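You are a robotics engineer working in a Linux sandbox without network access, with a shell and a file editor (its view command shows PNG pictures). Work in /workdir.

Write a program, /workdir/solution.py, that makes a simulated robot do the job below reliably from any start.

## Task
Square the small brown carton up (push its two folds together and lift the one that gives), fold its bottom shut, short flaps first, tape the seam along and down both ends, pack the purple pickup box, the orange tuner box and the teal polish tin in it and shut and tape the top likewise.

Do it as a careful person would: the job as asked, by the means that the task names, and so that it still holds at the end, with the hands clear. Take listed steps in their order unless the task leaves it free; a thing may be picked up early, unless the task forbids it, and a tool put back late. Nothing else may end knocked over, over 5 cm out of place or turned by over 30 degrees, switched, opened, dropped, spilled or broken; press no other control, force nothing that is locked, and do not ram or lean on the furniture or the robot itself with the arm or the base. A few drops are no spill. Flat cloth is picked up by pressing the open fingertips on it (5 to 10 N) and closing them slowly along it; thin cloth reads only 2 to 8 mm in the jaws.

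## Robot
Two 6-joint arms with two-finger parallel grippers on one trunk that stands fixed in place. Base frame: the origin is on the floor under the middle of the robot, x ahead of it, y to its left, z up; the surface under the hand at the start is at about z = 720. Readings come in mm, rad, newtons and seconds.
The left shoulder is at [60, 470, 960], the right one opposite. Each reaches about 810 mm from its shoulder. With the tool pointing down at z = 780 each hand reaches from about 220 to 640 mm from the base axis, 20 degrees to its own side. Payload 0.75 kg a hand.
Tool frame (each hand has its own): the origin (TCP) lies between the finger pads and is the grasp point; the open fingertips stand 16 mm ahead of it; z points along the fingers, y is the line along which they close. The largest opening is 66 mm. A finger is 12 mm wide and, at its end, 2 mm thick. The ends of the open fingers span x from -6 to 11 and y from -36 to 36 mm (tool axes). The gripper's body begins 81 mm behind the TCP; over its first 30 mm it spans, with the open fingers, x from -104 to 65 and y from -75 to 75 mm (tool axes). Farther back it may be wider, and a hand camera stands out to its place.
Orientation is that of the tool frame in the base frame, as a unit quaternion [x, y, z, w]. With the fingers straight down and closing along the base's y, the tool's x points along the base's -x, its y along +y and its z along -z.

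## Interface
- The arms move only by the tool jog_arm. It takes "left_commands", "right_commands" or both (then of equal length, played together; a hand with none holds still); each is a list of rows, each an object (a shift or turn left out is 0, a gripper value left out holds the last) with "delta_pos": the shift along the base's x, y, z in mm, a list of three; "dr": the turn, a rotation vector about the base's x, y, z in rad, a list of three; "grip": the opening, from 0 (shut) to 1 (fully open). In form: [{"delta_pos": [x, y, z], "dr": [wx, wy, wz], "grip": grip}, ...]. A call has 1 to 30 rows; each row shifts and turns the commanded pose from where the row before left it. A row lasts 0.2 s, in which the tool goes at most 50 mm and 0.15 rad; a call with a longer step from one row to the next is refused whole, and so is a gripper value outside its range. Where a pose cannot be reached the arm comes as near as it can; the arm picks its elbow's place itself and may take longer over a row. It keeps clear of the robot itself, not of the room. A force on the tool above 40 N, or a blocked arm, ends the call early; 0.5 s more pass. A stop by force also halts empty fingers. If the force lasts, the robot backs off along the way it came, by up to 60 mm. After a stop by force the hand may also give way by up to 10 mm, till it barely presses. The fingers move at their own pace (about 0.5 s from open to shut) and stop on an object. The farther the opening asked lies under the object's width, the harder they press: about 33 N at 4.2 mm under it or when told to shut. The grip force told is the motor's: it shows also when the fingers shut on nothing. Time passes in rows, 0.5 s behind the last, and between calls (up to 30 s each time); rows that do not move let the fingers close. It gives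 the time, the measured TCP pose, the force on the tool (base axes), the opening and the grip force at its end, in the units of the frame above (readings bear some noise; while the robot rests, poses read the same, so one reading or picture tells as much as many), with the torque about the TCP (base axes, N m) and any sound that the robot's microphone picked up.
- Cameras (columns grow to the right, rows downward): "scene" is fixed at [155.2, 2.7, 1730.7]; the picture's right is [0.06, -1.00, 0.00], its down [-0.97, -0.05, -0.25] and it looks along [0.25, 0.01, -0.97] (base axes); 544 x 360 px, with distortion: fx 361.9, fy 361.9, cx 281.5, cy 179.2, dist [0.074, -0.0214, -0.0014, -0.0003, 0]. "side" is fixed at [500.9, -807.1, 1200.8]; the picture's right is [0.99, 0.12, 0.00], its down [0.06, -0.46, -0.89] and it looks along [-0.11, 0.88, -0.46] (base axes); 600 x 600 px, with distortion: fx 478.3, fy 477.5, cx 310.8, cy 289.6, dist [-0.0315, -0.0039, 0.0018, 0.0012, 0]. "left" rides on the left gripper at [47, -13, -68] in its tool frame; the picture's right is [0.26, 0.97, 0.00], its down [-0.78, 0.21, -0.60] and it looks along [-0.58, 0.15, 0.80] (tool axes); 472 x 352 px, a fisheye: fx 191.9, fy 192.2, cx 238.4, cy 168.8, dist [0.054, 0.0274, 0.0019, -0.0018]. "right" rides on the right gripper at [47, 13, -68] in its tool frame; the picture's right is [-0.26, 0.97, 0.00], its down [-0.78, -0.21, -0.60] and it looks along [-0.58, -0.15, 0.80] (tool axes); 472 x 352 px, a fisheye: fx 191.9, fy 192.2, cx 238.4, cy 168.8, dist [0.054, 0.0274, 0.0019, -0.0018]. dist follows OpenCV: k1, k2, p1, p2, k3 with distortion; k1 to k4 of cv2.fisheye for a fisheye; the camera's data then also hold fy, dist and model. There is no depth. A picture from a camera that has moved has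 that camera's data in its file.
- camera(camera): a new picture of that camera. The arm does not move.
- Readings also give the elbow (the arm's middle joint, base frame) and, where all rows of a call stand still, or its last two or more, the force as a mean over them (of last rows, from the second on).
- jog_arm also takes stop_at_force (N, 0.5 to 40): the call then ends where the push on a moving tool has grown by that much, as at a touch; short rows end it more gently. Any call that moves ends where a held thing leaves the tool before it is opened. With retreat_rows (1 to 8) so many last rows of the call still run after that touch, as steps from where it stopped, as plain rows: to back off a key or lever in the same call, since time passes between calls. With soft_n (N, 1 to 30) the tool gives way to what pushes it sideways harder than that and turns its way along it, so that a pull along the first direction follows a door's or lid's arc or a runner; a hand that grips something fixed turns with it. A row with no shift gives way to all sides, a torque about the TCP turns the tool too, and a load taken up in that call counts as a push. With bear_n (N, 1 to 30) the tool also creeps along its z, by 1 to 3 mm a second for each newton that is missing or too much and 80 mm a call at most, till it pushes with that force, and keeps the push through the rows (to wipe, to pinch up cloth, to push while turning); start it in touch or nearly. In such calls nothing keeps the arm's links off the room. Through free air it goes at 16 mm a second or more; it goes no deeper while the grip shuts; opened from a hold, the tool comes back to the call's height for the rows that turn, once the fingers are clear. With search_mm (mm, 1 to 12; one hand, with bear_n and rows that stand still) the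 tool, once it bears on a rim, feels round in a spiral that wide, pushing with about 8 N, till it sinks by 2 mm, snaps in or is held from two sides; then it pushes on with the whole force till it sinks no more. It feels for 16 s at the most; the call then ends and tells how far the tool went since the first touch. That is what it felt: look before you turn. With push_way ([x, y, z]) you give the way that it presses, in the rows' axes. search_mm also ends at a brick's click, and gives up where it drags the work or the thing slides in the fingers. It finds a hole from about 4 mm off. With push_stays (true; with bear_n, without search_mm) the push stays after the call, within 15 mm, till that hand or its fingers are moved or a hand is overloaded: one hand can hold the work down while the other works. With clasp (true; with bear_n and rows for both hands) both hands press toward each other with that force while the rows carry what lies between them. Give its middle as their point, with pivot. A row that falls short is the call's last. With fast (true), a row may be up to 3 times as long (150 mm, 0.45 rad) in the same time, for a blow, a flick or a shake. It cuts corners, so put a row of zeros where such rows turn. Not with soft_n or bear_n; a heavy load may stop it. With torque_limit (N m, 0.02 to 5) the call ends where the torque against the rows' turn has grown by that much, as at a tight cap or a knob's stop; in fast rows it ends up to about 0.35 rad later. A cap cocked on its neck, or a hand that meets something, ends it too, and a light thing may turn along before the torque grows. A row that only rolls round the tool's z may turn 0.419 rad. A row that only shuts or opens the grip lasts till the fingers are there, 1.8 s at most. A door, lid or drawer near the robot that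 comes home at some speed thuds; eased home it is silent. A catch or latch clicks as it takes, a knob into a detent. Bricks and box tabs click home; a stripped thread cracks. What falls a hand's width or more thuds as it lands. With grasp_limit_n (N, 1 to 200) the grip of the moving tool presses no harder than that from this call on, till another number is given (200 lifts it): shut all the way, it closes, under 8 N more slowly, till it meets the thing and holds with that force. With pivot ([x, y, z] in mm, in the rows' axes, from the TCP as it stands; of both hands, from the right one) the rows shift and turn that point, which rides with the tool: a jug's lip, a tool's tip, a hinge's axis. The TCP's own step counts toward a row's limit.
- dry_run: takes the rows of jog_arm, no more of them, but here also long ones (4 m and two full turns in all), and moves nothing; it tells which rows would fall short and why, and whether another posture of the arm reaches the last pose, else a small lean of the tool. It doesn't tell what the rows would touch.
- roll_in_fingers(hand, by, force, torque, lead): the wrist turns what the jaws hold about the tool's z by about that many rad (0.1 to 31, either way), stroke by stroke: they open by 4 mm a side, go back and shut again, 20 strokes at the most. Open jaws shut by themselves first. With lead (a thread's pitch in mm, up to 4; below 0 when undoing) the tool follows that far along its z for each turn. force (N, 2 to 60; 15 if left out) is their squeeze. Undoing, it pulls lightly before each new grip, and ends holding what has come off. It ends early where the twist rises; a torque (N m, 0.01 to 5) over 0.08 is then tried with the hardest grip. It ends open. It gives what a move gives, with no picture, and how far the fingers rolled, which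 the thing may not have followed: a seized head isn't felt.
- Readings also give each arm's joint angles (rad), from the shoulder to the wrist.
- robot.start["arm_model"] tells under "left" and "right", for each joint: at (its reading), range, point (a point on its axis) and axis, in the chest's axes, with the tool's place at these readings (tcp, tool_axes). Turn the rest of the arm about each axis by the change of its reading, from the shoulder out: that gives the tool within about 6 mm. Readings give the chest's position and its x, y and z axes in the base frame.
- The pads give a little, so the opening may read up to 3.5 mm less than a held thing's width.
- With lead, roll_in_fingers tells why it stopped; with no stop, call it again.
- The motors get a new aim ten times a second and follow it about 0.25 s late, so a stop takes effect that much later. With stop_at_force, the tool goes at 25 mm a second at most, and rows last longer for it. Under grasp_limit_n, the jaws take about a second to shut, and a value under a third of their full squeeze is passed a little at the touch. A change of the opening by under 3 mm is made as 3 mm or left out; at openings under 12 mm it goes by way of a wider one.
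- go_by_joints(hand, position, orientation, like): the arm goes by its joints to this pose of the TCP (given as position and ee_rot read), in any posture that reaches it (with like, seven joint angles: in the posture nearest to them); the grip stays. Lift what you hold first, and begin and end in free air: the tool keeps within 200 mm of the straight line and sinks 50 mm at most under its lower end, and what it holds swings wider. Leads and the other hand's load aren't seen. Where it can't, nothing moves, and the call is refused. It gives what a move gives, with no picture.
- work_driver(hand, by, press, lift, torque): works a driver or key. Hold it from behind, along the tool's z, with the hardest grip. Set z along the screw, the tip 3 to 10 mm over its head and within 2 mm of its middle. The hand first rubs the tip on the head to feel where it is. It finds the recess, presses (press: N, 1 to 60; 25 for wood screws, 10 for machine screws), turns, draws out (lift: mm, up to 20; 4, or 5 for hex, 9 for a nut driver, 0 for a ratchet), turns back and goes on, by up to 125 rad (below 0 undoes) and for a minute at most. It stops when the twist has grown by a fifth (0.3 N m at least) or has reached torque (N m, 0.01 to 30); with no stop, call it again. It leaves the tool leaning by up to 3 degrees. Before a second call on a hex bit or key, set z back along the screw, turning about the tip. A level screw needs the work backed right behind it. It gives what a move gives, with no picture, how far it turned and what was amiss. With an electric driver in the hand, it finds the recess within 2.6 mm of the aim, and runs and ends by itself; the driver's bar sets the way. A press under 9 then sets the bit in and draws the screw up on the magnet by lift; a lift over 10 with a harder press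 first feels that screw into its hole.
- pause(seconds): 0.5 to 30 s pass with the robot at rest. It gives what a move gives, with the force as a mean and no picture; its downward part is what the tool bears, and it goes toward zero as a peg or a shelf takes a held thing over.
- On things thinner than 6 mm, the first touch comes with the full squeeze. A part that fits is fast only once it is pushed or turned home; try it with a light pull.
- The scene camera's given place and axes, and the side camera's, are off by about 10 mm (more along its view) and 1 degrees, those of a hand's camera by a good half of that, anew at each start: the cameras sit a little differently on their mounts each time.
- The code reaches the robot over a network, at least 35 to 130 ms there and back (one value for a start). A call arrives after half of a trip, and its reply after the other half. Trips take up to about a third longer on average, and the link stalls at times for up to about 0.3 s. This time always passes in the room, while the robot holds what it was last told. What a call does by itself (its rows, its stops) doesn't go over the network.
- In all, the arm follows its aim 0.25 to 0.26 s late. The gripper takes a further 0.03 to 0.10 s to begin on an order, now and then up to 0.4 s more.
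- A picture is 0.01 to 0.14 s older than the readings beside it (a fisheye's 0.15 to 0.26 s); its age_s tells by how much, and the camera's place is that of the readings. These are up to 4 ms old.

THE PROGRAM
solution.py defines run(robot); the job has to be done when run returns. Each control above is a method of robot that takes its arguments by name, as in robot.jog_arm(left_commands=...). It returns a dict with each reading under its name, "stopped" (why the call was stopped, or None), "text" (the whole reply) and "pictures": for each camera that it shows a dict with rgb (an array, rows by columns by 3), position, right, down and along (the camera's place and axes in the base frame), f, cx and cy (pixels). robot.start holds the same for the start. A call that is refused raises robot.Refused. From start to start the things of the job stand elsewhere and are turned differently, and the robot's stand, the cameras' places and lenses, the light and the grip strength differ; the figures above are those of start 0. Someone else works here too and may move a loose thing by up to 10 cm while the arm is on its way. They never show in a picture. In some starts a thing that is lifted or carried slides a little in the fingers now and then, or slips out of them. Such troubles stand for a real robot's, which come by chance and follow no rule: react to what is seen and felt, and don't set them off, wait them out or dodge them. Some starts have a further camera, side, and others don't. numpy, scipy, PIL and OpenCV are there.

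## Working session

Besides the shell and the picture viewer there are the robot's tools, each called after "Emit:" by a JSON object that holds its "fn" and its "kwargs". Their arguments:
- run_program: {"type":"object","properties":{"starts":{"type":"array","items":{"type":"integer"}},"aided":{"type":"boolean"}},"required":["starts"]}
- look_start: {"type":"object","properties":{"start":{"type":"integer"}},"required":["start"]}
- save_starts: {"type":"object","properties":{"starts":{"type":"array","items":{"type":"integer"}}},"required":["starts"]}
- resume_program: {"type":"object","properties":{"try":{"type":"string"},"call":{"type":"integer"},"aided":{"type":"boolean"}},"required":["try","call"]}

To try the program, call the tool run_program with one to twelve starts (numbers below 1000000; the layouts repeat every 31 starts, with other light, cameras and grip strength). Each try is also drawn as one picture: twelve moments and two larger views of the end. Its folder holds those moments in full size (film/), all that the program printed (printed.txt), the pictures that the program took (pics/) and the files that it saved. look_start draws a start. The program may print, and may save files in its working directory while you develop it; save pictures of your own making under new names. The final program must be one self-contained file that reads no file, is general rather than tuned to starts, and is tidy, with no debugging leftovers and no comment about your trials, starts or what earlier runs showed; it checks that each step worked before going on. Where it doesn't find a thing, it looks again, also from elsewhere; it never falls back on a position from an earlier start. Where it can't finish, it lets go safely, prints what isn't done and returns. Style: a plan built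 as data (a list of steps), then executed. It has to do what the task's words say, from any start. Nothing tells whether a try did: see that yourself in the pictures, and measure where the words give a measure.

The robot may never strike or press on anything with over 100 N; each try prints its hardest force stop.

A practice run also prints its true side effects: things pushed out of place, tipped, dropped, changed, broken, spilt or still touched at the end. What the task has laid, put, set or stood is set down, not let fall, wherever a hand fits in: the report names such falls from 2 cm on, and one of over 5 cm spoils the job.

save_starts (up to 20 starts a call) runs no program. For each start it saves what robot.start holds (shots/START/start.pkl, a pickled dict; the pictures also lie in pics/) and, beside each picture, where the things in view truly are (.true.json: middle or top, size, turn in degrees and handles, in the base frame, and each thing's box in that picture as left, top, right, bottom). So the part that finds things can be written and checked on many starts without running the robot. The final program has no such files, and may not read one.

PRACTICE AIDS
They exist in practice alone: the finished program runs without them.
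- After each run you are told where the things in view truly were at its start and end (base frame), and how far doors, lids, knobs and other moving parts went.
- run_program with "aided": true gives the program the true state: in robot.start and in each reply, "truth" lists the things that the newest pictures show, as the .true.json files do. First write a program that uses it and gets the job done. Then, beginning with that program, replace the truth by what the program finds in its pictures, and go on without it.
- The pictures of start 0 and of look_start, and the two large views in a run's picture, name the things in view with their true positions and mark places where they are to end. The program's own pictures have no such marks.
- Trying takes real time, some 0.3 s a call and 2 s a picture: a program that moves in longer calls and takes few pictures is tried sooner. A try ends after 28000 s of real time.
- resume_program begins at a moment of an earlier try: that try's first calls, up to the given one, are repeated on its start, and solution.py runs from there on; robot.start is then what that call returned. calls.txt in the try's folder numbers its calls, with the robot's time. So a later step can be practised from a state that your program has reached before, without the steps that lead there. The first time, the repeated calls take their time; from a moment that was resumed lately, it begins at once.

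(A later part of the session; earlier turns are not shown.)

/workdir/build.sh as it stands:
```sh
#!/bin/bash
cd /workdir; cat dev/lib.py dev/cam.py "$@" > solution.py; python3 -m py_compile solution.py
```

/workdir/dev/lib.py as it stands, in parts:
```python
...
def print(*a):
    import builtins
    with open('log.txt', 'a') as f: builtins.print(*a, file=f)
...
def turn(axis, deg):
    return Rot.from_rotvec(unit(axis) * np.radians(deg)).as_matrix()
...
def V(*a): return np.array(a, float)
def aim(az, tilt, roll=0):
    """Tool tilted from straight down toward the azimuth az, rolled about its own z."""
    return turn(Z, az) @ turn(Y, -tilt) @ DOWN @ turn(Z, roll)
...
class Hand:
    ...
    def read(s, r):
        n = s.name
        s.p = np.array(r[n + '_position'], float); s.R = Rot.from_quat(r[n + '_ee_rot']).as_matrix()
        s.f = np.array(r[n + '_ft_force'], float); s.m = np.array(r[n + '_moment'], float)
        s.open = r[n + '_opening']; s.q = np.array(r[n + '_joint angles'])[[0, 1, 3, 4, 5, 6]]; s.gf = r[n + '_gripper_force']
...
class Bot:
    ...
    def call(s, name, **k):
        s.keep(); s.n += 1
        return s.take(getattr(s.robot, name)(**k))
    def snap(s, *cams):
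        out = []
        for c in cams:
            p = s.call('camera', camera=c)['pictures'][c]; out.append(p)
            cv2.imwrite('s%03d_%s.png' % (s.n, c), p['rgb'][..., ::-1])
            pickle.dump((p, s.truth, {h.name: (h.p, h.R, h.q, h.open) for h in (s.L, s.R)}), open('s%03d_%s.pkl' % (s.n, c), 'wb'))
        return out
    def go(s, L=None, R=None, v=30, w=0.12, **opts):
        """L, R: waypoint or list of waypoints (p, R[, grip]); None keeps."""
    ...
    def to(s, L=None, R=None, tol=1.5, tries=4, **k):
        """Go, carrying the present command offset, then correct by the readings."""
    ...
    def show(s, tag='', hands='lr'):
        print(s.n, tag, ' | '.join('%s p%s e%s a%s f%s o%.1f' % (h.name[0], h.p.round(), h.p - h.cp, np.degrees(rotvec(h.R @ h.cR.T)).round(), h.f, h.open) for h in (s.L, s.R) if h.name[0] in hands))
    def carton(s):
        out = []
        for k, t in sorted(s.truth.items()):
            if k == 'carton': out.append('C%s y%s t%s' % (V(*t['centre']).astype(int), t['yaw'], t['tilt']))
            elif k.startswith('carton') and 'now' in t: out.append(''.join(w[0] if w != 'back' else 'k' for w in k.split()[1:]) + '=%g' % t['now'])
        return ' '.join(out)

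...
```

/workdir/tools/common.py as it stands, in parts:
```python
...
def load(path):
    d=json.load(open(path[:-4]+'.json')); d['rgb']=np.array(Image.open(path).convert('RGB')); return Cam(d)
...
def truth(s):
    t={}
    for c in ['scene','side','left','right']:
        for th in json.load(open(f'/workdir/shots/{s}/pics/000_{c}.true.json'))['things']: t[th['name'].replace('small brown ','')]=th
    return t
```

```bash
cd /workdir && cat tools/log.sh tools/last.sh tools/mont.py tools/common.py; cat shots/8/pics/000_scene.true.json | python3 -c "
import json,sys
for t in json.load(sys.stdin): print(t)"; ls runs/012_start8; tail -60 runs/012_start8/log.txt
```

```text
#!/bin/bash
R=$(/workdir/tools/last.sh); echo $R
cat $R/log.txt | sed 's/ a\[[^]]*\]//g; s/ o66.0//g; s/ o0.0//g; s/ (the readings are from after the stop); the commanded pose is now the measured one//; s/\.\([] ]\)/\1/g; s/  */ /g; s/\[ /[/g; s/ \]/]/g; s/ [a-z][bt]f=-\?0\(\.[0-4]\)\?\b//g; s/ kw=[0-9.]*//; s/ rw=[0-9.]*//' | awk '/^C\[/{printf " %s",$0; next}{printf "\n%s",$0}END{print ""}'
#!/bin/bash
# prints the newest run folder
ls -d /workdir/runs/* | tail -1
import sys
from PIL import Image, ImageDraw
# mont.py out cols height file[:x0,y0,x1,y1] ...
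out,cols,h=sys.argv[1],int(sys.argv[2]),int(sys.argv[3])
ims=[]
for f in sys.argv[4:]:
    p=f.split(':'); im=Image.open(p[0]).convert('RGB')
    if len(p)>1: im=im.crop(tuple(int(v) for v in p[1].split(',')))
    im=im.resize((int(im.width*h/im.height),h),Image.BICUBIC if h>im.height else Image.LANCZOS)
    ImageDraw.Draw(im).text((3,2),p[0].split('/')[-1][:-4],fill=(255,255,0))
    ims.append(im)
rows=[ims[i:i+cols] for i in range(0,len(ims),cols)]
W=Image.new('RGB',(max(sum(i.width for i in r) for r in rows),h*len(rows)))
for k,r in enumerate(rows):
    x=0
    for i in r: W.paste(i,(x,k*h)); x+=i.width
W.save(out)
exec(open('/workdir/dev/lib.py').read()); exec(open('/workdir/dev/cam.py').read())
del print
import json, os, glob
from PIL import Image
def load(path):
    d=json.load(open(path[:-4]+'.json')); d['rgb']=np.array(Image.open(path).convert('RGB')); return Cam(d)
def save(path,a): Image.fromarray(np.ascontiguousarray(a)).save(path)
def truth(s):
    t={}
    for c in ['scene','side','left','right']:
        for th in json.load(open(f'/workdir/shots/{s}/pics/000_{c}.true.json'))['things']: t[th['name'].replace('small brown ','')]=th
    return t
time_s
things
calls.txt
film
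film.png
log.txt
pics
printed.txt
s019_side.pkl
s019_side.png
s020_right.pkl
s020_right.png
s032_side.pkl
s032_side.png
s033_right.pkl
s033_right.png
solution.py
state.pkl
1  l p[369.  36. 768.] e[-0.6  3.2  4.9] a[-0.  1.  0.] f[ 0.8 -0.4  0.7] o66.0 | r p[ 333. -358.  767.] e[ 1.6 -0.9  8.1] a[ 1. -0. -0.] f[ 0.5 -0.6  1.2] o0.0
5  l p[370.  29. 748.] e[-1.4  2.2  0.5] a[-0.  1.  0.] f[-0.3 -0.6 -0.5] o66.0 | r p[ 332. -349.  743.] e[-3.2  1.4  5.4] a[ 1. -0. -0.] f[-1.1  0.1  1.1] o0.0
   ! 6 stopped in row 7 (right hand): the force on the tool changed by as much as was asked; the commanded pose now lies on the row's line, as far along as the tool got []
6 touch l p[370.  29. 748.] e[-1.5  2.4  0.3] a[-0.  1.  0.] f[ 1.3 -1.5  0.4] o66.0 | r p[ 331. -349.  735.] e[0. 0. 0.] a[0. 0. 0.] f[-1.3 -0.1  6.4] o0.0
   ! 7 stopped in row 9 (left hand): the force on the tool changed by as much as was asked; the commanded pose now lies on the row's line, as far along as the tool got []
7 touch l p[370.  29. 740.] e[0. 0. 0.] a[0. 0. 0.] f[-0.4  0.4  0.9] o66.0 | r p[ 331. -349.  735.] e[0.1 0.  0. ] a[-0.  0. -0.] f[-1.5 -1.2  3.5] o0.0
8 touch l p[370.  29. 740.] e[-0.1  0.1  0. ] a[-0. -0. -0.] f[-0.1  0.5  0.3] o66.0 | r p[ 330. -349.  736.] e[-0.5 -0.2 -2.9] a[-0.  0. -0.] f[ 1.6 -0.4 -2.1] o0.0
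9  l p[370.  29. 740.] e[-0.1  0.1  0. ] a[-0. -0. -0.] f[ 0.2  1.2 -0.6] o66.0 | r p[ 329. -345.  736.] e[-1.7 -0.5 -2.6] a[-0.  0. -0.] f[ 1.5 -0.6 -1.7] o0.0
C[357 -88 722] y-96.0 t0 kbf=0 ktf=0 kw=178 fbf=0 ftf=0 lbf=0 ltf=0 lw=2 rbf=-0 rtf=-0 rw=2
10  l p[370.  29. 740.] e[-0.2  0.1  0.1] a[-0. -0. -0.] f[-0.3 -0.3 -0.5] o66.0 | r p[ 329. -343.  736.] e[-2.8 -2.1 -2.5] a[-0.  1. -0.] f[ 0.3 -0.1 -1.4] o0.0
C[357 -88 722] y-96.0 t0 kbf=0 ktf=0 kw=178 fbf=0 ftf=0 lbf=0 ltf=0 lw=2 rbf=-0 rtf=-0 rw=2
11  l p[370.  29. 740.] e[-0.2  0.1  0.1] a[-0. -0. -0.] f[-0.4  0.4  0.4] o66.0 | r p[ 328. -339.  736.] e[-4.  -2.  -2.3] a[ 0.  1. -0.] f[-0.5  0.6 -1.5] o0.0
C[357 -88 722] y-96.0 t0 kbf=0 ktf=0 kw=178 fbf=0 ftf=0 lbf=0 ltf=0 lw=2 rbf=-0 rtf=-0 rw=2
12  l p[370.  29. 740.] e[-0.2  0.1  0.1] a[-0. -0. -0.] f[-0.6  0.6 -0.6] o66.0 | r p[ 328. -335.  736.] e[-4.1 -1.7 -2.2] a[ 0.  1. -0.] f[-0.1 -0.2 -1.4] o0.0
C[357 -88 722] y-96.0 t0 kbf=0 ktf=0 kw=178 fbf=0 ftf=0 lbf=0 ltf=0 lw=2 rbf=-0 rtf=-0 rw=2
13  l p[370.  29. 740.] e[-0.2  0.1  0.1] a[-0. -0. -0.] f[-0.3  0.6 -0.3] o66.0 | r p[ 329. -331.  737.] e[-3.8 -2.2 -1.8] a[-0.  1. -0.] f[ 0.1 -0.7 -0.1] o0.0
C[357 -88 722] y-96.0 t0 kbf=0 ktf=0 kw=178 fbf=0 ftf=0 lbf=0 ltf=0 lw=2 rbf=-0 rtf=-0 rw=2
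14  l p[370.  29. 740.] e[-0.2  0.1  0.1] a[-0. -0. -0.] f[-0.7  0.2 -0.5] o66.0 | r p[ 329. -328.  736.] e[-4.2 -2.6 -2.1] a[-0.  1. -0.] f[-0.8 -0.4  0.1] o0.0
C[358 -85 722] y-96.0 t0 kbf=0 ktf=0 kw=178 fbf=0 ftf=0 lbf=0 ltf=0 lw=2 rbf=-0 rtf=-0 rw=2
15  l p[370.  29. 740.] e[-0.2  0.1  0.1] a[-0. -0. -0.] f[ 0.5 -0.2  0.7] o66.0 | r p[ 329. -324.  737.] e[-4.6 -2.8 -1.8] a[-0.  1. -0.] f[-0.2 -0.9 -1. ] o0.0
C[359 -82 722] y-97.0 t0 kbf=0 ktf=0 kw=178 fbf=0 ftf=0 lbf=0 ltf=0 lw=2 rbf=-0 rtf=-0 rw=2
16  l p[370.  29. 740.] e[-0.2  0.3  0.1] a[ 0.  0. -0.] f[-1.   1.4  1.7] o66.0 | r p[ 330. -322.  736.] e[-3.5 -5.4 -2. ] a[-0.  1. -1.] f[-1.6 -4.2  1.4] o0.0
C[359 -80 722] y-96.0 t0 kbf=0 ktf=0 kw=178 fbf=0 ftf=0 lbf=0 ltf=0 lw=2 rbf=-0 rtf=-0 rw=2
17  l p[371.  30. 740.] e[ 1.1  1.6 -0.2] a[ 0.  0. -0.] f[-0.4  1.9  2.4] o66.0 | r p[ 333. -321.  737.] e[-1.9 -7.7 -1.7] a[-0.  1. -1.] f[-1.5 -4.5  0.3] o0.0
C[360 -78 722] y-96.0 t0 kbf=0 ktf=0 kw=178 fbf=0 ftf=0 lbf=0 ltf=0 lw=2 rbf=-0 rtf=-0 rw=2
18  l p[372.  32. 740.] e[ 2.2  2.9 -0.2] a[0. 0. 0.] f[-0.7  3.6  5.5] o66.0 | r p[ 335. -320.  737.] e[ -0.3 -10.4  -1.6] a[-1.  0. -1.] f[-1.2 -7.1  0.2] o0.0
C[362 -77 722] y-96.0 t0 kbf=0 ktf=0 kw=178 fbf=0 ftf=0 lbf=0 ltf=0 lw=2 rbf=-0 rtf=-0 rw=2
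21  l p[373.  32. 740.] e[ 3.2  3.7 -0.3] a[ 0. -0. -0.] f[-0.8  4.8  3.3] o66.0 | r p[ 334. -319.  737.] e[ -0.8 -11.2  -5.8] a[-1.  1. -1.] f[ 0.  -6.2 -2.7] o0.0
C[363 -76 722] y-96.0 t0 kbf=0 ktf=0 kw=178 fbf=0 ftf=0 lbf=0 ltf=0 lw=2 rbf=-0 rtf=-0 rw=2
22  l p[374.  33. 740.] e[ 4.   4.7 -0.2] a[ 0. -0. -0.] f[-1.9  5.   4. ] o66.0 | r p[ 335. -318.  740.] e[ -0.4 -11.8  -6.5] a[-1.  1. -2.] f[ 1.1 -6.7 -3. ] o0.0
C[363 -75 723] y-96.0 t1 kbf=0 ktf=0 kw=178 fbf=0 ftf=0 lbf=0 ltf=0 lw=2 rbf=-0 rtf=-0 rw=2
23  l p[375.  34. 740.] e[ 4.7  5.1 -0.3] a[ 0.  0. -0.] f[-0.2  3.9  4.1] o66.0 | r p[ 336. -317.  743.] e[  0.2 -12.8  -7.1] a[-1.  1. -2.] f[-0.2 -7.8 -3.3] o0.0
C[364 -75 724] y-96.0 t1 kbf=0 ktf=0 kw=178 fbf=0 ftf=0 lbf=0 ltf=0 lw=2 rbf=-0 rtf=-0 rw=2
24  l p[375.  35. 740.] e[ 5.3  5.9 -0.4] a[ 0.  0. -0.] f[-1.   4.9  4.4] o66.0 | r p[ 336. -317.  748.] e[  0.9 -13.7  -6.9] a[-1.  1. -2.] f[-0.3 -8.2 -3.6] o0.0
C[365 -74 725] y-96.0 t2 kbf=0 ktf=0 kw=178 fbf=0 ftf=0 lbf=0 ltf=0 lw=2 rbf=-0 rtf=-0 rw=2
25  l p[376.  35. 740.] e[ 5.7  6.3 -0.4] a[ 0.  0. -0.] f[-0.4  6.   4.4] o66.0 | r p[ 337. -316.  751.] e[  1.3 -14.8  -7.8] a[-1.  1. -2.] f[-1.1 -8.8 -3.9] o0.0
C[365 -74 726] y-96.0 t2 kbf=0 ktf=0 kw=178 fbf=0 ftf=0 lbf=0 ltf=0 lw=2 rbf=-0 rtf=-0 rw=2
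26  l p[376.  36. 740.] e[ 6.5  7.2 -0.3] a[ 0. -0.  0.] f[-0.7  6.6  4.7] o66.0 | r p[ 339. -316.  756.] e[  2.8 -15.4  -6.7] a[-1.  1. -2.] f[-0.3 -9.4 -3.3] o0.0
C[366 -73 728] y-96.0 t3 kbf=0 ktf=0 kw=178 fbf=0 ftf=0 lbf=0 ltf=0 lw=2 rbf=-0 rtf=-0 rw=2
27  l p[377.  36. 740.] e[ 6.8  7.5 -0.3] a[ 0. -0.  0.] f[0.3 7.2 4.9] o66.0 | r p[ 339. -315.  758.] e[  2.7 -16.7  -7.9] a[-1.  1. -2.] f[  0.7 -10.8  -4. ] o0.0
C[367 -72 729] y-96.0 t4 kbf=0 ktf=0 kw=178 fbf=0 ftf=0 lbf=0 ltf=0 lw=2 rbf=-0 rtf=-0 rw=2
28  l p[377.  36. 740.] e[ 7.4  7.8 -0.2] a[0. 0. 0.] f[-0.2  6.5  6.4] o66.0 | r p[ 340. -315.  763.] e[  3.4 -17.4  -7.6] a[-1.  1. -2.] f[ -0.2 -10.4  -2.1] o0.0
C[367 -72 730] y-96.0 t4 kbf=0 ktf=0 kw=178 fbf=0 ftf=0 lbf=0 ltf=0 lw=2 rbf=-0 rtf=-0 rw=2
29  l p[378.  37. 740.] e[ 7.7  8.1 -0.2] a[ 0. -0.  0.] f[-0.5  7.6  5.4] o66.0 | r p[ 340. -314.  767.] e[  3.5 -18.7  -7.6] a[-1.  1. -2.] f[ -0.5 -10.7  -1.8] o0.0
C[367 -71 731] y-96.0 t5 kbf=0 ktf=0 kw=178 fbf=0 ftf=0 lbf=0 ltf=0 lw=2 rbf=-0 rtf=-0 rw=2
30  l p[378.  37. 740.] e[ 8.1  8.6 -0.3] a[ 1. -0.  0.] f[-1.7  8.8  5.2] o66.0 | r p[ 340. -314.  771.] e[  3.9 -19.6  -7.8] a[-1.  1. -3.] f[ -0.2 -11.   -2.6] o0.0
C[368 -71 732] y-96.0 t6 kbf=0 ktf=0 kw=178 fbf=0 ftf=0 lbf=0 ltf=0 lw=2 rbf=-0 rtf=-0 rw=2
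31  l p[378.  38. 740.] e[ 8.3  8.9 -0.3] a[ 1. -0.  0.] f[-1.1  7.9  5.3] o66.0 | r p[ 341. -313.  774.] e[  4.  -20.5  -8.1] a[-1.  1. -3.] f[ -0.4 -12.2  -1.6] o0.0
C[368 -71 734] y-96.0 t6 kbf=0 ktf=0 kw=178 fbf=0 ftf=0 lbf=0 ltf=0 lw=2 rbf=-0 rtf=-0 rw=2
```

View /workdir/shots/8/pics/000_side.png

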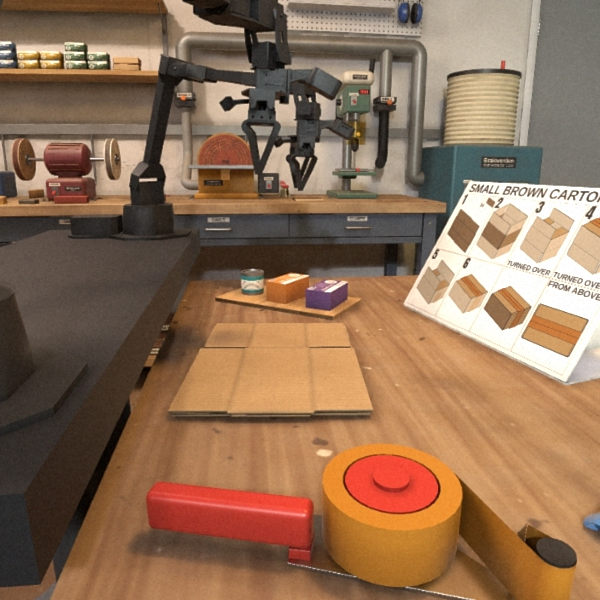

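```bash
cd /workdir && python3 -c "
exec(open('tools/common.py').read())
for k,t in truth(8).items(): print(k, {a:b for a,b in t.items() if a not in ('name','box')})
"
```

```text
carton {'centre': [357.0, -88.0, 722.0], 'size': [210.0, 101.0, 4.0], 'yaw': -96.0, 'tilt': 0, 'foot_top_z': [720.0, 723.0]}
purple pickup box {'centre': [477.0, 131.0, 749.0], 'size': [100.0, 55.0, 40.0], 'yaw': -122.0, 'tilt': 0, 'foot_top_z': [729.0, 769.0]}
carton inside {'top': [313.0, -84.0, 793.0], 'size': [198.0, 128.0], 'yaw': -96.0}
orange tuner box {'centre': [399.0, 186.0, 751.0], 'size': [95.0, 50.0, 45.0], 'yaw': -129.0, 'tilt': 0, 'foot_top_z': [729.0, 774.0]}
teal polish tin {'centre': [322.0, 241.0, 754.0], 'size': [52.0, 52.0, 50.0], 'yaw': -125.0, 'tilt': 0, 'foot_top_z': [729.0, 779.0]}
order board {'centre': [399.0, 186.0, 724.0], 'size': [150.0, 290.0, 9.0], 'yaw': -125.0, 'tilt': 0, 'foot_top_z': [720.0, 729.0]}
carton left wall {'centre': [361.0, -53.0, 728.0], 'moves': 'turns', 'axis': [-0.99, 0.11, 0.0], 'pivot': [353.0, -123.0, 729.0], 'now': 2.0, 'shut_open': [90.0, 0.0]}
carton left bottom flap {'centre': [279.0, -45.0, 728.0], 'handles': [[249.0, -64.0, 729.0]], 'moves': 'turns', 'axis': [-0.11, -0.99, 0.03], 'pivot': [314.0, -48.0, 728.0], 'now': 0.0, 'shut_open': [90.0, 0.0]}
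carton front bottom flap {'centre': [271.0, -79.0, 722.0], 'handles': [[248.0, -42.0, 722.0]], 'moves': 'turns', 'axis': [0.11, 0.99, 0.0], 'pivot': [307.0, -83.0, 722.0], 'now': 0.0, 'shut_open': [90.0, 0.0]}
carton left top flap {'centre': [443.0, -62.0, 728.0], 'handles': [[470.0, -65.0, 728.0]], 'moves': 'turns', 'axis': [0.11, 0.99, -0.03], 'pivot': [407.0, -59.0, 728.0], 'now': 0.0, 'shut_open': [90.0, 0.0]}
carton front top flap {'centre': [443.0, -98.0, 722.0], 'handles': [[470.0, -101.0, 722.0]], 'moves': 'turns', 'axis': [-0.11, -0.99, 0.0], 'pivot': [407.0, -94.0, 722.0], 'now': 0.0, 'shut_open': [90.0, 0.0]}
carton back wall {'centre': [342.0, -227.0, 731.0], 'moves': 'turns', 'axis': [-0.99, 0.11, 0.0], 'pivot': [331.0, -332.0, 729.0], 'now': 178.0, 'shut_open': [90.0, 0.0]}
carton back bottom flap {'centre': [256.0, -218.0, 731.0], 'handles': [[225.0, -249.0, 731.0]], 'moves': 'turns', 'axis': [-0.11, -0.99, 0.0], 'pivot': [292.0, -222.0, 731.0], 'now': 0.0, 'shut_open': [90.0, 0.0]}
carton back top flap {'centre': [428.0, -237.0, 731.0], 'handles': [[455.0, -240.0, 731.0]], 'moves': 'turns', 'axis': [0.11, 0.99, 0.0], 'pivot': [392.0, -233.0, 731.0], 'now': 0.0, 'shut_open': [90.0, 0.0]}
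carton right wall {'centre': [338.0, -263.0, 724.0], 'moves': 'turns', 'axis': [-0.99, 0.11, 0.0], 'pivot': [346.0, -193.0, 723.0], 'now': 2.0, 'shut_open': [90.0, 0.0]}
carton right bottom flap {'centre': [256.0, -254.0, 724.0], 'handles': [[231.0, -228.0, 723.0]], 'moves': 'turns', 'axis': [0.11, 0.99, -0.03], 'pivot': [292.0, -257.0, 724.0], 'now': -0.0, 'shut_open': [90.0, 0.0]}
```

```bash
cd /workdir && cat > dev/e.py <<'EOF'
def main(b):
    c=V(357,-88,720); d=turn(Z,-96)@X; a=np.cross(Z,d)
    def P(s,t,z): return c+d*s+a*t+Z*z     # s from the front wall's middle toward the right fold
    RL=aim(-96,35); RR=aim(84,35,0)
    def tl(p,R): return (p-R@V(9,0,16),R,0.8)
    def tr(p,R): return (p-R@V(9,0,16),R,0.8)
    b.go(L=[tl(P(-130,0,150),RL),tl(P(-125,0,25),RL)],R=[tr(P(265,0,150),RR),tr(P(262,0,25),RR)]); b.show()
    b.to(L=tl(P(-125,0,10),RL),R=tr(P(265,0,10),RR),v=5,tol=1); b.show()
    b.go(R=(b.R.cp-Z*20,None),v=2,stop_at_force=4); b.show('touch')
    b.go(L=(b.L.cp-Z*20,None),v=2,stop_at_force=4); b.show('touch')
    l0,r0=b.L.p.copy(),b.R.p.copy()
    b.go(R=(b.R.cp+Z*3,None),L=(b.L.cp+Z*2,None),v=2); b.show('touch')
    def fix(h,p0,dz=0):
        e=p0+Z*dz-h.p; return 0.6*(e-d*(e@d))
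    for k in range(1,16):
        b.go(R=(b.R.cp-d*5+fix(b.R,r0,1),None),L=(b.L.cp+d*4+fix(b.L,l0,0),None),v=3); b.show(); print(b.carton())
        if k==8: b.snap('side','right')
        if b.truth['carton right wall']['now']>5 or np.linalg.norm(b.R.f)>30: break
    b.snap('side','right')
    for k in range(1,10):
        b.go(R=(b.R.cp+Z*5-d*1,None),v=3); b.show(); print(b.carton())
    b.snap('side','right')
EOF
./build.sh dev/e.py
```

```text
(no output)
```

Emit:
{"fn": "run_program", "kwargs": {"starts": [8], "aided": true}}

```text
start 8: the program ran to its end; ended at 42 s after 38 calls; force stops 1, the hardest at 43 N; side effects: order carton right is still touched; order carton back is still touched; order carton left is still touched; picture: runs/013_start8/film.png
truly, at the start (base frame, mm): small brown carton middle [357.0, -88.0, 722.0], turned -96.0 degrees; purple pickup box middle [477.0, 131.0, 749.0], turned -122.0 degrees; small brown carton inside top [313.0, -84.0, 793.0], turned -96.0 degrees; orange tuner box middle [399.0, 186.0, 751.0], turned -129.0 degrees; teal polish tin middle [322.0, 241.0, 754.0], turned -125.0 degrees; order board middle [399.0, 186.0, 724.0], turned -125.0 degrees; small brown carton left wall middle [361.0, -53.0, 728.0], turned to 2.0 degrees (shut 90.0, open 0.0); small brown carton left bottom flap middle [279.0, -45.0, 728.0], turned to 0.0 degrees (shut 90.0, open 0.0); small brown carton front bottom flap middle [271.0, -79.0, 722.0], turned to 0.0 degrees (shut 90.0, open 0.0); small brown carton left top flap middle [443.0, -62.0, 728.0], turned to 0.0 degrees (shut 90.0, open 0.0); small brown carton front top flap middle [443.0, -98.0, 722.0], turned to 0.0 degrees (shut 90.0,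 open 0.0); small brown carton back wall middle [342.0, -227.0, 731.0], turned to 178.0 degrees (shut 90.0, open 0.0); small brown carton back bottom flap middle [256.0, -218.0, 731.0], turned to 0.0 degrees (shut 90.0, open 0.0); small brown carton back top flap middle [428.0, -237.0, 731.0], turned to 0.0 degrees (shut 90.0, open 0.0); small brown carton right wall middle [338.0, -263.0, 724.0], turned to 2.0 degrees (shut 90.0, open 0.0); small brown carton right bottom flap middle [256.0, -254.0, 724.0], turned to -0.0 degrees (shut 90.0, open 0.0)
truly, at the end (base frame, mm): small brown carton middle [358.0, -88.0, 722.0], turned -101.0 degrees; purple pickup box middle [477.0, 131.0, 749.0], turned -122.0 degrees; small brown carton inside top [315.0, -80.0, 793.0], turned -101.0 degrees; orange tuner box middle [399.0, 186.0, 751.0], turned -129.0 degrees; teal polish tin middle [322.0, 241.0, 754.0], turned -125.0 degrees; small brown carton left wall middle [366.0, -50.0, 747.0], turned to 18.3 degrees (shut 90.0, open 0.0); small brown carton right wall middle [325.0, -257.0, 744.0], turned to 18.2 degrees (shut 90.0, open 0.0); small brown carton right top flap middle [406.0, -273.0, 744.0], turned to -0.0 degrees (shut 90.0, open 0.0); small brown carton left bottom flap middle [285.0, -34.0, 747.0], turned to 0.0 degrees (shut 90.0, open 0.0); small brown carton left top flap middle [447.0, -66.0, 747.0], turned to 0.0 degrees (shut 90.0, open 0.0); small brown carton back wall middle [333.0, -219.0, 769.0], turned to 161.8 degrees (shut 90.0, open 0.0); small brown carton back top flap middle [417.0, -236.0, 769.0], turned to 0.0 degrees (shut 90.0, open 0.0); small brown carton right bottom flap middle [244.0, -241.0, 744.0], turned to -0.0 degrees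 (shut 90.0, open 0.0); small brown carton front bottom flap middle [274.0, -72.0, 722.0], turned to 0.1 degrees (shut 90.0, open 0.0); small brown carton front top flap middle [443.0, -105.0, 722.0], turned to 0.0 degrees (shut 90.0, open 0.0); small brown carton back bottom flap middle [248.0, -202.0, 769.0], turned to 0.0 degrees (shut 90.0, open 0.0)
truly, parts that move: small brown carton left wall turns from 90 (shut) to 0 (open) degrees: 2 at the start, 2 to 18.3 on the way, 18.3 at the end; small brown carton left bottom flap turns from 90 (shut) to 0 (open) degrees: 0 at the start, 0 to 0 on the way, 0 at the end; small brown carton front bottom flap turns from 90 (shut) to 0 (open) degrees: 0 at the start, 0 to 0.1 on the way, 0.1 at the end; small brown carton left top flap turns from 90 (shut) to 0 (open) degrees: 0 at the start, 0 to 0 on the way, 0 at the end; small brown carton front top flap turns from 90 (shut) to 0 (open) degrees: 0 at the start, 0 to 0 on the way, 0 at the end; small brown carton back wall turns from 90 (shut) to 0 (open) degrees: 178 at the start, 161.8 to 178 on the way, 161.8 at the end; small brown carton back bottom flap turns from 90 (shut) to 0 (open) degrees: 0 at the start, 0 to 0 on the way, 0 at the end; small brown carton back top flap turns from 90 (shut) to 0 (open) degrees: 0 at the start, 0 to 0 on the way, 0 at the end
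```

```bash
cd /workdir && tools/log.sh
```

```text
/workdir/runs/013_start8

1 l p[368 42 766] e[-2 4.3 2.8] f[-0.7 1.2 0.9] o53.1 | r p[330 -351 771] e[1 -1 8] f[0 -0.6 1.3] o53.1
5 l p[370 37 748] e[-1.3 3.4 -0.3] f[-1.2 0.4 -0.5] o53.1 | r p[329 -353 747] e[-2.7 1.4 6.4] f[-1.4 -0.4 1] o53.1
 ! 6 stopped in row 6 (right hand): the force on the tool changed by as much as was asked; the commanded pose now lies on the row's line, as far along as the tool got []
6 touch l p[370 37 748] e[-1.4 3.5 -0.4] f[-0.4 0.6 0.1] o53.1 | r p[328 -354 741] e[0 0 0] f[-1 0.2 4.4] o52.8
 ! 7 stopped in row 8 (left hand): the force on the tool changed by as much as was asked; the commanded pose now lies on the row's line, as far along as the tool got []
7 touch l p[369 38 739] e[0 0 0] f[-0.9 1.1 5.6] o52.8 | r p[328 -354 741] e[0 -0.1 0.1] f[-0.3 -0.6 1.7] o53.1
8 touch l p[369 38 739] e[-0.2 0 -2] f[-0.2 0.6 2.4] o52.8 | r p[327 -354 741] e[-1 -0.3 -2.5] f[1.1 0.9 -1.9] o53.1
9 l p[369 36 740] e[-0.3 2.3 -0.8] f[-1.6 2 -0.1] o53.1 | r p[325 -349 741] e[-3.5 -0.5 -2.8] f[0.8 0.1 -1.7] o53.1 C[357 -88 722] y-96.0 t0 lw=2
10 l p[370 30 744] e[1.4 0.9 3.5] f[-1.6 2 1.1] o53.1 | r p[326 -345 742] e[-5.4 -0.8 -2.9] f[-0.5 -0.2 -1.6] o53.1 C[357 -88 722] y-96.0 t0 lw=2
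11 l p[369 27 741] e[1.4 1.5 3.7] f[-1.6 1.9 0.8] o53.1 | r p[329 -341 742] e[-4.2 -1.3 -2] f[-0.7 -0.1 -1.3] o53.1 C[357 -88 722] y-96.0 t0 lw=2
12 l p[368 24 741] e[1.8 1.9 5] f[-1.7 2.8 2.6] o52.8 | r p[330 -336 742] e[-3.5 -2.2 -1.7] f[-1.1 -1.1 -0.1] o53.1 C[357 -89 722] y-96.0 t0 lw=2
13 l p[372 22 741] e[5.7 3.7 6.4] f[-2.8 6.3 5.9] o52.8 | r p[332 -335 742] e[-2.3 -5.9 -1.7] f[-1.6 -4.2 -0.5] o53.1 C[355 -88 722] y-100.0 t0 lw=2
14 l p[373 21 741] e[9.5 6.8 7.8] f[-4 11.1 11] o52.8 | r p[334 -335 741] e[0.8 -11.1 -2.3] f[-1.6 -9.1 0.6] o53.1 C[355 -88 722] y-100.0 t0 lw=2
15 l p[374 21 741] e[14 10.1 8.9] f[-4.7 15.8 14.8] o52.8 | r p[336 -335 741] e[4.9 -16.3 -3.2] f[-1.5 -13.6 -0.9] o52.8 C[356 -88 722] y-100.0 t0 lw=2.1
16 l p[375 20 741] e[19.2 13.3 10.2] f[-3.6 18.2 17.2] o53.7 | r p[336 -335 740] e[7.9 -21.8 -4.1] f[-0.5 -18.6 6.2] o52.8 C[358 -88 722] y-100.0 t0 lw=2
19 l p[375 20 741] e[24.6 17 11.3] f[-6.6 23.7 23.8] o54.3 | r p[336 -336 740] e[10.9 -27.4 -4.9] f[-0.6 -23 4.4] o52.5 C[358 -88 722] y-100.0 t0 lw=2.1
 ! 20 stopped in row 3 (left hand): the force on the tool passed its limit at 43 N []
20 l p[376 20 742] e[0 0 0] f[-1.6 1.8 2.9] o53.4 | r p[336 -336 741] e[0 0 0] f[-0.3 -0.1 1.4] o53.1 C[358 -89 722] y-100.0 t0 lw=2
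21 l p[377 20 742] e[6.3 3.2 1.6] f[0.2 5.5 7.1] o53.4 | r p[337 -336 741] e[4.2 -6.1 -0.6] f[-1.4 -5.3 6.2] o53.1 C[359 -89 722] y-100.0 t0 lw=2
22 l p[377 20 742] e[12.7 6.8 3.1] f[0 7.9 10.3] o53.7 | r p[336 -337 741] e[7.6 -11.8 -1.1] f[0.3 -10.6 6.8] o52.8 C[359 -89 722] y-100.0 t0 lw=2
23 l p[377 21 742] e[19.1 10.5 4.9] f[0.5 10 11.2] o53.4 | r p[336 -336 741] e[10.4 -16.8 -1.5] f[1.8 -14.4 7.4] o52.5 C[359 -89 722] y-100.0 t0 lw=2
24 l p[378 21 742] e[25.6 14.3 6.5] f[1.2 13.6 15.7] o53.4 | r p[335 -336 741] e[13.1 -22.1 -1.7] f[1.4 -19.1 9.9] o52.2 C[359 -89 722] y-100.0 t0 lw=2
25 l p[378 21 742] e[31.9 17.9 8.3] f[0.2 13.3 15.2] o53.4 | r p[335 -336 742] e[15.8 -27.2 -1.8] f[-1.2 -23.6 11.7] o52.2 C[360 -89 722] y-100.0 t0 lw=2
28 l p[378 22 742] e[32 18.1 8.4] f[1.9 16.9 16.8] o53.1 | r p[331 -335 742] e[11.8 -26.9 -6.2] f[1.3 -21.6 -1.7] o52.2 C[358 -89 722] y-101.0 t0 lw=2.1
29 l p[378 22 742] e[32 18.3 8.4] f[2.4 16.4 16.7] o53.1 | r p[328 -334 744] e[8.9 -27.3 -9.1] f[0.8 -22.8 -3.5] o52.5 C[358 -89 722] y-101.0 t0 lw=2.1
30 l p[378 22 742] e[32.1 18.5 8.4] f[1.8 16.9 16.4] o53.1 | r p[328 -334 749] e[8.6 -28 -9.4] f[-1.1 -24 -3.3] o52.5 C[358 -89 724] y-102.0 t1 lw=2.1
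31 l p[378 22 742] e[32.3 18.9 8.4] f[0.8 17.5 17.2] o53.4 | r p[329 -334 753] e[9.1 -28.6 -10] f[-2.4 -23.9 -2.4] o52.5 C[358 -89 722] y-101.0 t0 lw=6.9
32 l p[378 22 742] e[32.4 19 8.4] f[1.1 17.5 16.9] o53.4 | r p[329 -333 759] e[9.3 -28.9 -9.5] f[-1.3 -24.5 -2.4] o52.5 C[358 -89 722] y-101.0 t0 lw=9.2
33 l p[378 23 742] e[32.5 19.2 8.4] f[1.9 18.5 18.1] o53.4 | r p[330 -332 764] e[9.8 -29.4 -9.6] f[-1.7 -23.5 -0.8] o52.5 C[358 -89 722] y-101.0 t0 lw=11.3
34 l p[378 23 742] e[32.7 19.4 8.4] f[0.3 18.9 18] o53.4 | r p[330 -331 769] e[10.4 -29.4 -9.1] f[-1.5 -24.2 -0.8] o52.5 C[358 -88 722] y-101.0 t0 lw=13.6
35 l p[378 23 742] e[32.7 19.7 8.3] f[0.1 18.8 17.5] o53.4 | r p[330 -330 774] e[10.3 -29.6 -9.4] f[-2.3 -24.7 -0.5] o52.5 C[358 -88 722] y-101.0 t0 lw=15.8
36 l p[378 23 742] e[32.8 19.9 8.3] f[-0.2 19.9 17.4] o53.4 | r p[331 -329 779] e[10.3 -28.9 -9.1] f[-2 -24.2 1.6] o52.5 C[358 -88 722] y-101.0 t0 lw=18.2
```

```bash
cd /workdir
cat > dev/e.py <<'EOF'
def main(b):
    c=V(357,-88,720); d=turn(Z,-96)@X; a=np.cross(Z,d)
    def P(s,t,z): return c+d*s+a*t+Z*z     # s from the front wall's middle toward the right fold
    RL=aim(-96,48); RR=aim(84,30,0)
    def tl(p,R): return (p-R@V(9,0,16),R,0.8)
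    def tr(p,R): return (p-R@V(9,0,16),R,0.8)
    def sh(tag=''): b.show(tag); print(b.carton())
    b.go(L=[tl(P(-130,0,150),RL),tl(P(-125,0,25),RL)],R=[tr(P(265,0,150),RR),tr(P(262,0,25),RR)])
    b.to(L=tl(P(-122,0,10),RL),R=tr(P(262,0,10),RR),v=5,tol=1)
    b.go(R=(b.R.cp-Z*20,None),v=2,stop_at_force=4)
    b.go(L=(b.L.cp-Z*20,None),v=2,stop_at_force=4)
    b.go(R=(b.R.cp+Z*5,None),L=(b.L.cp+Z*4,None),v=2); sh('touch')
    b.go(R=(b.R.cp-d*12,None),L=(b.L.cp+d*8,None),v=4); sh()
    b.go(R=[(b.R.cp,None)]*10,L=[(b.L.cp,None)]*10,bear_n=12,clasp=True); sh('clasp')
    b.go(R=[(b.R.cp,None)]*10,L=[(b.L.cp,None)]*10,bear_n=24,clasp=True); sh('clasp')
    b.go(R=(b.R.cp+Z*30,None),v=5); sh('lift')
    b.snap('side')
    r0=b.R.p.copy(); l0=b.L.p.copy()
    b.go(R=(r0-d*22+Z*40,None),L=(l0,None),v=5); sh()
    def push(s,z):
        b.go(R=tr(P(s,0,z),aim(84,60)),v=10); sh('push %d'%s)
    for s in (180,150,125,105,90,70,50):
        push(s,75)
        if s in (150,105,70,50):
            if s in (105,50): b.snap('side')
            push(s+60,75); b.call('pause',seconds=3); sh('rest')
    b.snap('side','scene')
EOF
./build.sh dev/e.py
```

```text
(no output)
```

Emit:
{"fn": "run_program", "kwargs": {"starts": [8], "aided": true}}

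```text
start 8: the program ran to its end; ended at 65 s after 33 calls; force stops 1, the hardest at 40 N; side effects: none; picture: runs/014_start8/film.png
truly, at the start (base frame, mm): small brown carton middle [357.0, -88.0, 722.0], turned -96.0 degrees; purple pickup box middle [477.0, 131.0, 749.0], turned -122.0 degrees; small brown carton inside top [313.0, -84.0, 793.0], turned -96.0 degrees; orange tuner box middle [399.0, 186.0, 751.0], turned -129.0 degrees; teal polish tin middle [322.0, 241.0, 754.0], turned -125.0 degrees; order board middle [399.0, 186.0, 724.0], turned -125.0 degrees; small brown carton left wall middle [361.0, -53.0, 728.0], turned to 2.0 degrees (shut 90.0, open 0.0); small brown carton left bottom flap middle [279.0, -45.0, 728.0], turned to 0.0 degrees (shut 90.0, open 0.0); small brown carton front bottom flap middle [271.0, -79.0, 722.0], turned to 0.0 degrees (shut 90.0, open 0.0); small brown carton left top flap middle [443.0, -62.0, 728.0], turned to 0.0 degrees (shut 90.0, open 0.0); small brown carton front top flap middle [443.0, -98.0, 722.0], turned to 0.0 degrees (shut 90.0, open 0.0); small brown carton back wall middle [342.0, -227.0, 731.0], turned to 178.0 degrees (shut 90.0, open 0.0); small brown carton back bottom flap middle [256.0, -218.0, 731.0], turned to 0.0 degrees (shut 90.0, open 0.0); small brown carton back top flap middle [428.0, -237.0, 731.0], turned to 0.0 degrees (shut 90.0, open 0.0); small brown carton right wall middle [338.0, -263.0, 724.0], turned to 2.0 degrees (shut 90.0, open 0.0); small brown carton right bottom flap middle [256.0, -254.0, 724.0], turned to -0.0 degrees (shut 90.0, open 0.0)
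truly, at the end (base frame, mm): small brown carton middle [412.0, -89.0, 722.0], turned -108.0 degrees; purple pickup box middle [485.0, 151.0, 749.0], turned -118.0 degrees; small brown carton inside top [370.0, -75.0, 793.0], turned -108.0 degrees; orange tuner box middle [419.0, 219.0, 751.0], turned -123.0 degrees; teal polish tin middle [322.0, 249.0, 754.0], turned -121.0 degrees; small brown carton left wall middle [423.0, -56.0, 728.0], turned to 2.0 degrees (shut 90.0, open 0.0); small brown carton front top flap middle [494.0, -116.0, 722.0], turned to 0.0 degrees (shut 90.0, open 0.0); small brown carton back wall middle [369.0, -222.0, 731.0], turned to 178.0 degrees (shut 90.0, open 0.0); small brown carton left top flap middle [502.0, -82.0, 728.0], turned to 0.3 degrees (shut 90.0, open 0.0); small brown carton right wall middle [357.0, -255.0, 724.0], turned to 2.0 degrees (shut 90.0, open 0.0); small brown carton back bottom flap middle [287.0, -195.0, 731.0], turned to 0.0 degrees (shut 90.0, open 0.0); small brown carton right bottom flap middle [279.0, -229.0, 724.0], turned to -0.0 degrees (shut 90.0, open 0.0); small brown carton front bottom flap middle [330.0, -62.0, 722.0], turned to 0.0 degrees (shut 90.0, open 0.0); small brown carton left bottom flap middle [345.0, -30.0, 728.0], turned to 0.0 degrees (shut 90.0, open 0.0); small brown carton back top flap middle [451.0, -249.0, 731.0], turned to 0.0 degrees (shut 90.0, open 0.0); small brown carton right top flap middle [436.0, -281.0, 724.0], turned to 0.0 degrees (shut 90.0, open 0.0)
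truly, parts that move: small brown carton left wall turns from 90 (shut) to 0 (open) degrees: 2 at the start, 2 to 2 on the way, 2 at the end; small brown carton left bottom flap turns from 90 (shut) to 0 (open) degrees: 0 at the start, 0 to 0 on the way, 0 at the end; small brown carton front bottom flap turns from 90 (shut) to 0 (open) degrees: 0 at the start, 0 to 0 on the way, 0 at the end; small brown carton left top flap turns from 90 (shut) to 0 (open) degrees: 0 at the start, 0 to 0.4 on the way, 0.3 at the end; small brown carton front top flap turns from 90 (shut) to 0 (open) degrees: 0 at the start, 0 to 0 on the way, 0 at the end; small brown carton back wall turns from 90 (shut) to 0 (open) degrees: 178 at the start, 178 to 178 on the way, 178 at the end; small brown carton back bottom flap turns from 90 (shut) to 0 (open) degrees: 0 at the start, 0 to 0 on the way, 0 at the end; small brown carton back top flap turns from 90 (shut) to 0 (open) degrees: 0 at the start, 0 to 0 on the way, 0 at the end
```

```bash
cd /workdir && tools/log.sh
```

```text
/workdir/runs/014_start8

 ! 6 stopped in row 7 (right hand): the force on the tool changed by as much as was asked; the commanded pose now lies on the row's line, as far along as the tool got []
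 ! 7 stopped in row 6 (left hand): the force on the tool changed by as much as was asked; the commanded pose now lies on the row's line, as far along as the tool got []
8 touch l p[366 43 737] e[-0.2 0.2 -3.8] f[2.5 -2.8 1.1] o53.1 | r p[328 -349 742] e[-1.1 -0.2 -3.4] f[1.2 0 -3.5] o53.1 C[357 -88 722] y-96.0 t0 lw=2
9 l p[364 38 739] e[-1 2.7 -1.5] f[-0.7 1.6 0.1] o53.1 | r p[326 -338 742] e[-4.3 -1.7 -3.2] f[0.5 -0.5 0.1] o53.1 C[357 -88 722] y-96.0 t0 lw=2
10 clasp l p[363 -7 747] e[-2.2 -42.4 5.9] f[-2.3 2.7 4] o53.1 | r p[333 -298 745] e[2.1 38.6 -0.1] f[-1 -1.8 0.9] o53.1 C[363 -54 722] y-100.0 t0 lw=2
11 clasp l p[380 -54 752] e[14.5 -88.6 10.8] f[-6.6 18.9 17.1] o51.9 | r p[348 -259 744] e[16.8 77.1 -1.5] f[-6.8 -15.4 9] o52.8 C[384 -21 725] y-101.0 t2 lw=2
12 lift l p[364 -64 749] e[-1.5 -99.3 8.6] f[-0.8 3.6 7] o53.1 | r p[336 -240 767] e[5.3 97 -8.1] f[0 -0.3 -2.4] o53.1 C[384 -36 722] y-103.0 t0 lw=2
 ! 14 None ['left hand out of reach, approached as far as the arm can: row 24 (row 24: joint 2 at its end (1 is at the shoulder); short by 4.0 mm and 0.0 rad)']
14 l p[377 -147 751] e[0 0 0] f[-2.9 13.7 7.2] o52.8 | r p[355 -140 800] e[16.3 77.7 -7.5] f[-4.3 -13.7 1.8] o52.8 C[378 -109 722] y-110.0 t0 lw=2
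15 push 180 l p[366 -153 752] e[-10.8 -6.6 1.3] f[-0.5 4.9 5.5] o53.1 | r p[349 -179 812] e[12.1 97.7 0.7] f[0.8 -0.7 0.9] o53.1 C[366 -116 722] y-110.0 t0 lw=2
16 push 150 l p[366 -154 752] e[-10.8 -6.8 1.3] f[-1.7 4.8 5] o53.1 | r p[348 -153 811] e[7.3 93.6 -0.2] f[-2.1 -1.6 1.2] o53.1 C[366 -116 722] y-110.0 t0 lw=2
17 push 210 l p[366 -154 752] e[-10.9 -6.9 1.3] f[-1.3 4.7 5.1] o53.1 | r p[344 -211 804] e[9.4 95.6 -6.6] f[2.6 1.1 -3.6] o53.1 C[366 -116 722] y-110.0 t0 lw=2
18 rest l p[366 -154 752] e[-10.9 -7.1 1.3] f[-1.7 4.4 5.5] o53.1 | r p[343 -211 805] e[9 95.4 -6.2] f[1.6 1.4 -1.5] o53.1 C[366 -116 722] y-110.0 t0 lw=2
19 push 125 l p[374 -150 751] e[-2.6 -2.8 0.2] f[-0.7 8.7 3.5] o52.2 | r p[358 -137 808] e[14.8 84.4 -3] f[-5.6 -11.7 6.7] o53.1 C[374 -112 722] y-110.0 t0 lw=2
20 push 105 l p[388 -141 750] e[11.8 5.5 -0.5] f[-0.2 14.9 5.6] o51.9 | r p[370 -129 806] e[25.3 72.6 -4.7] f[-5.9 -20.2 10.7] o53.1 C[389 -104 722] y-110.0 t0 lw=2
22 push 165 l p[374 -150 752] e[-2.6 -3.5 1] f[1.5 2.3 5.9] o53.1 | r p[349 -164 802] e[9.9 97.1 -9] f[1.9 1.4 -3] o53.1 C[375 -112 722] y-110.0 t0 lw=2
23 rest l p[374 -151 752] e[-3.2 -4 1.3] f[0.6 2.3 5.3] o53.1 | r p[348 -165 802] e[9 96.7 -8.3] f[1.3 1 -3] o53.1 C[374 -113 722] y-110.0 t0 lw=2
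24 push 90 l p[403 -133 750] e[26.6 13.8 -0.3] f[3.2 16.9 8.7] o51.6 | r p[379 -121 805] e[32.3 65.5 -5.8] f[-7.9 -25.4 10.2] o53.1 C[402 -96 722] y-109.0 t0 lw=2
25 push 70 l p[420 -123 750] e[43.2 23.8 -0.7] f[4.8 20.3 6.6] o52.2 | r p[394 -113 804] e[45 54.2 -6.5] f[-7.2 -31.9 12] o52.8 C[407 -93 722] y-108.0 t0 lw=2
26 push 130 l p[384 -145 750] e[7 1.4 -0.6] f[2.6 3.7 5.1] o53.7 | r p[358 -134 805] e[15.8 93 -6] f[2.5 -1.9 1] o52.8 C[372 -115 722] y-109.0 t0 lw=2
27 rest l p[383 -146 750] e[6.7 1.1 -0.4] f[2.5 4.1 5.2] o53.7 | r p[358 -134 805] e[15.3 92.5 -5.9] f[2.2 -1.2 0.8] o52.8 C[371 -116 722] y-109.0 t0 lw=2
 ! 28 stopped in row 8 (right hand): the force on the tool passed its limit at 40 N (the readings are from after the stop) (hand on the other arm); the commanded pose is now the measured one ['right hand out of reach, approached as far as the arm can: row 8 (row 8: the arm would meet the other arm; short by 9.0 mm and 0.0 rad)']
28 push 50 l p[428 -117 751] e[51.5 29.4 -0.1] f[-3.6 5.3 2.2] o53.1 | r p[400 -109 804] e[0 0 0] f[-1.1 -0.1 0.4] o53.1 C[412 -89 722] y-108.0 t0 lw=2
30 push 110 l p[428 -118 751] e[51.3 28.7 0.6] f[0 0.4 1] o53.1 | r p[344 -205 809] e[-0.6 1.6 -2.2] f[1.6 0.8 -2.7] o53.1 C[412 -89 722] y-108.0 t0 lw=2
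31 rest l p[428 -118 751] e[51.1 28.6 0.4] f[0.4 -0.6 0.4] o53.1 | r p[343 -205 809] e[-1.3 1.4 -2] f[1.2 0.6 -2.7] o53.1 C[412 -89 722] y-108.0 t0 lw=2
```

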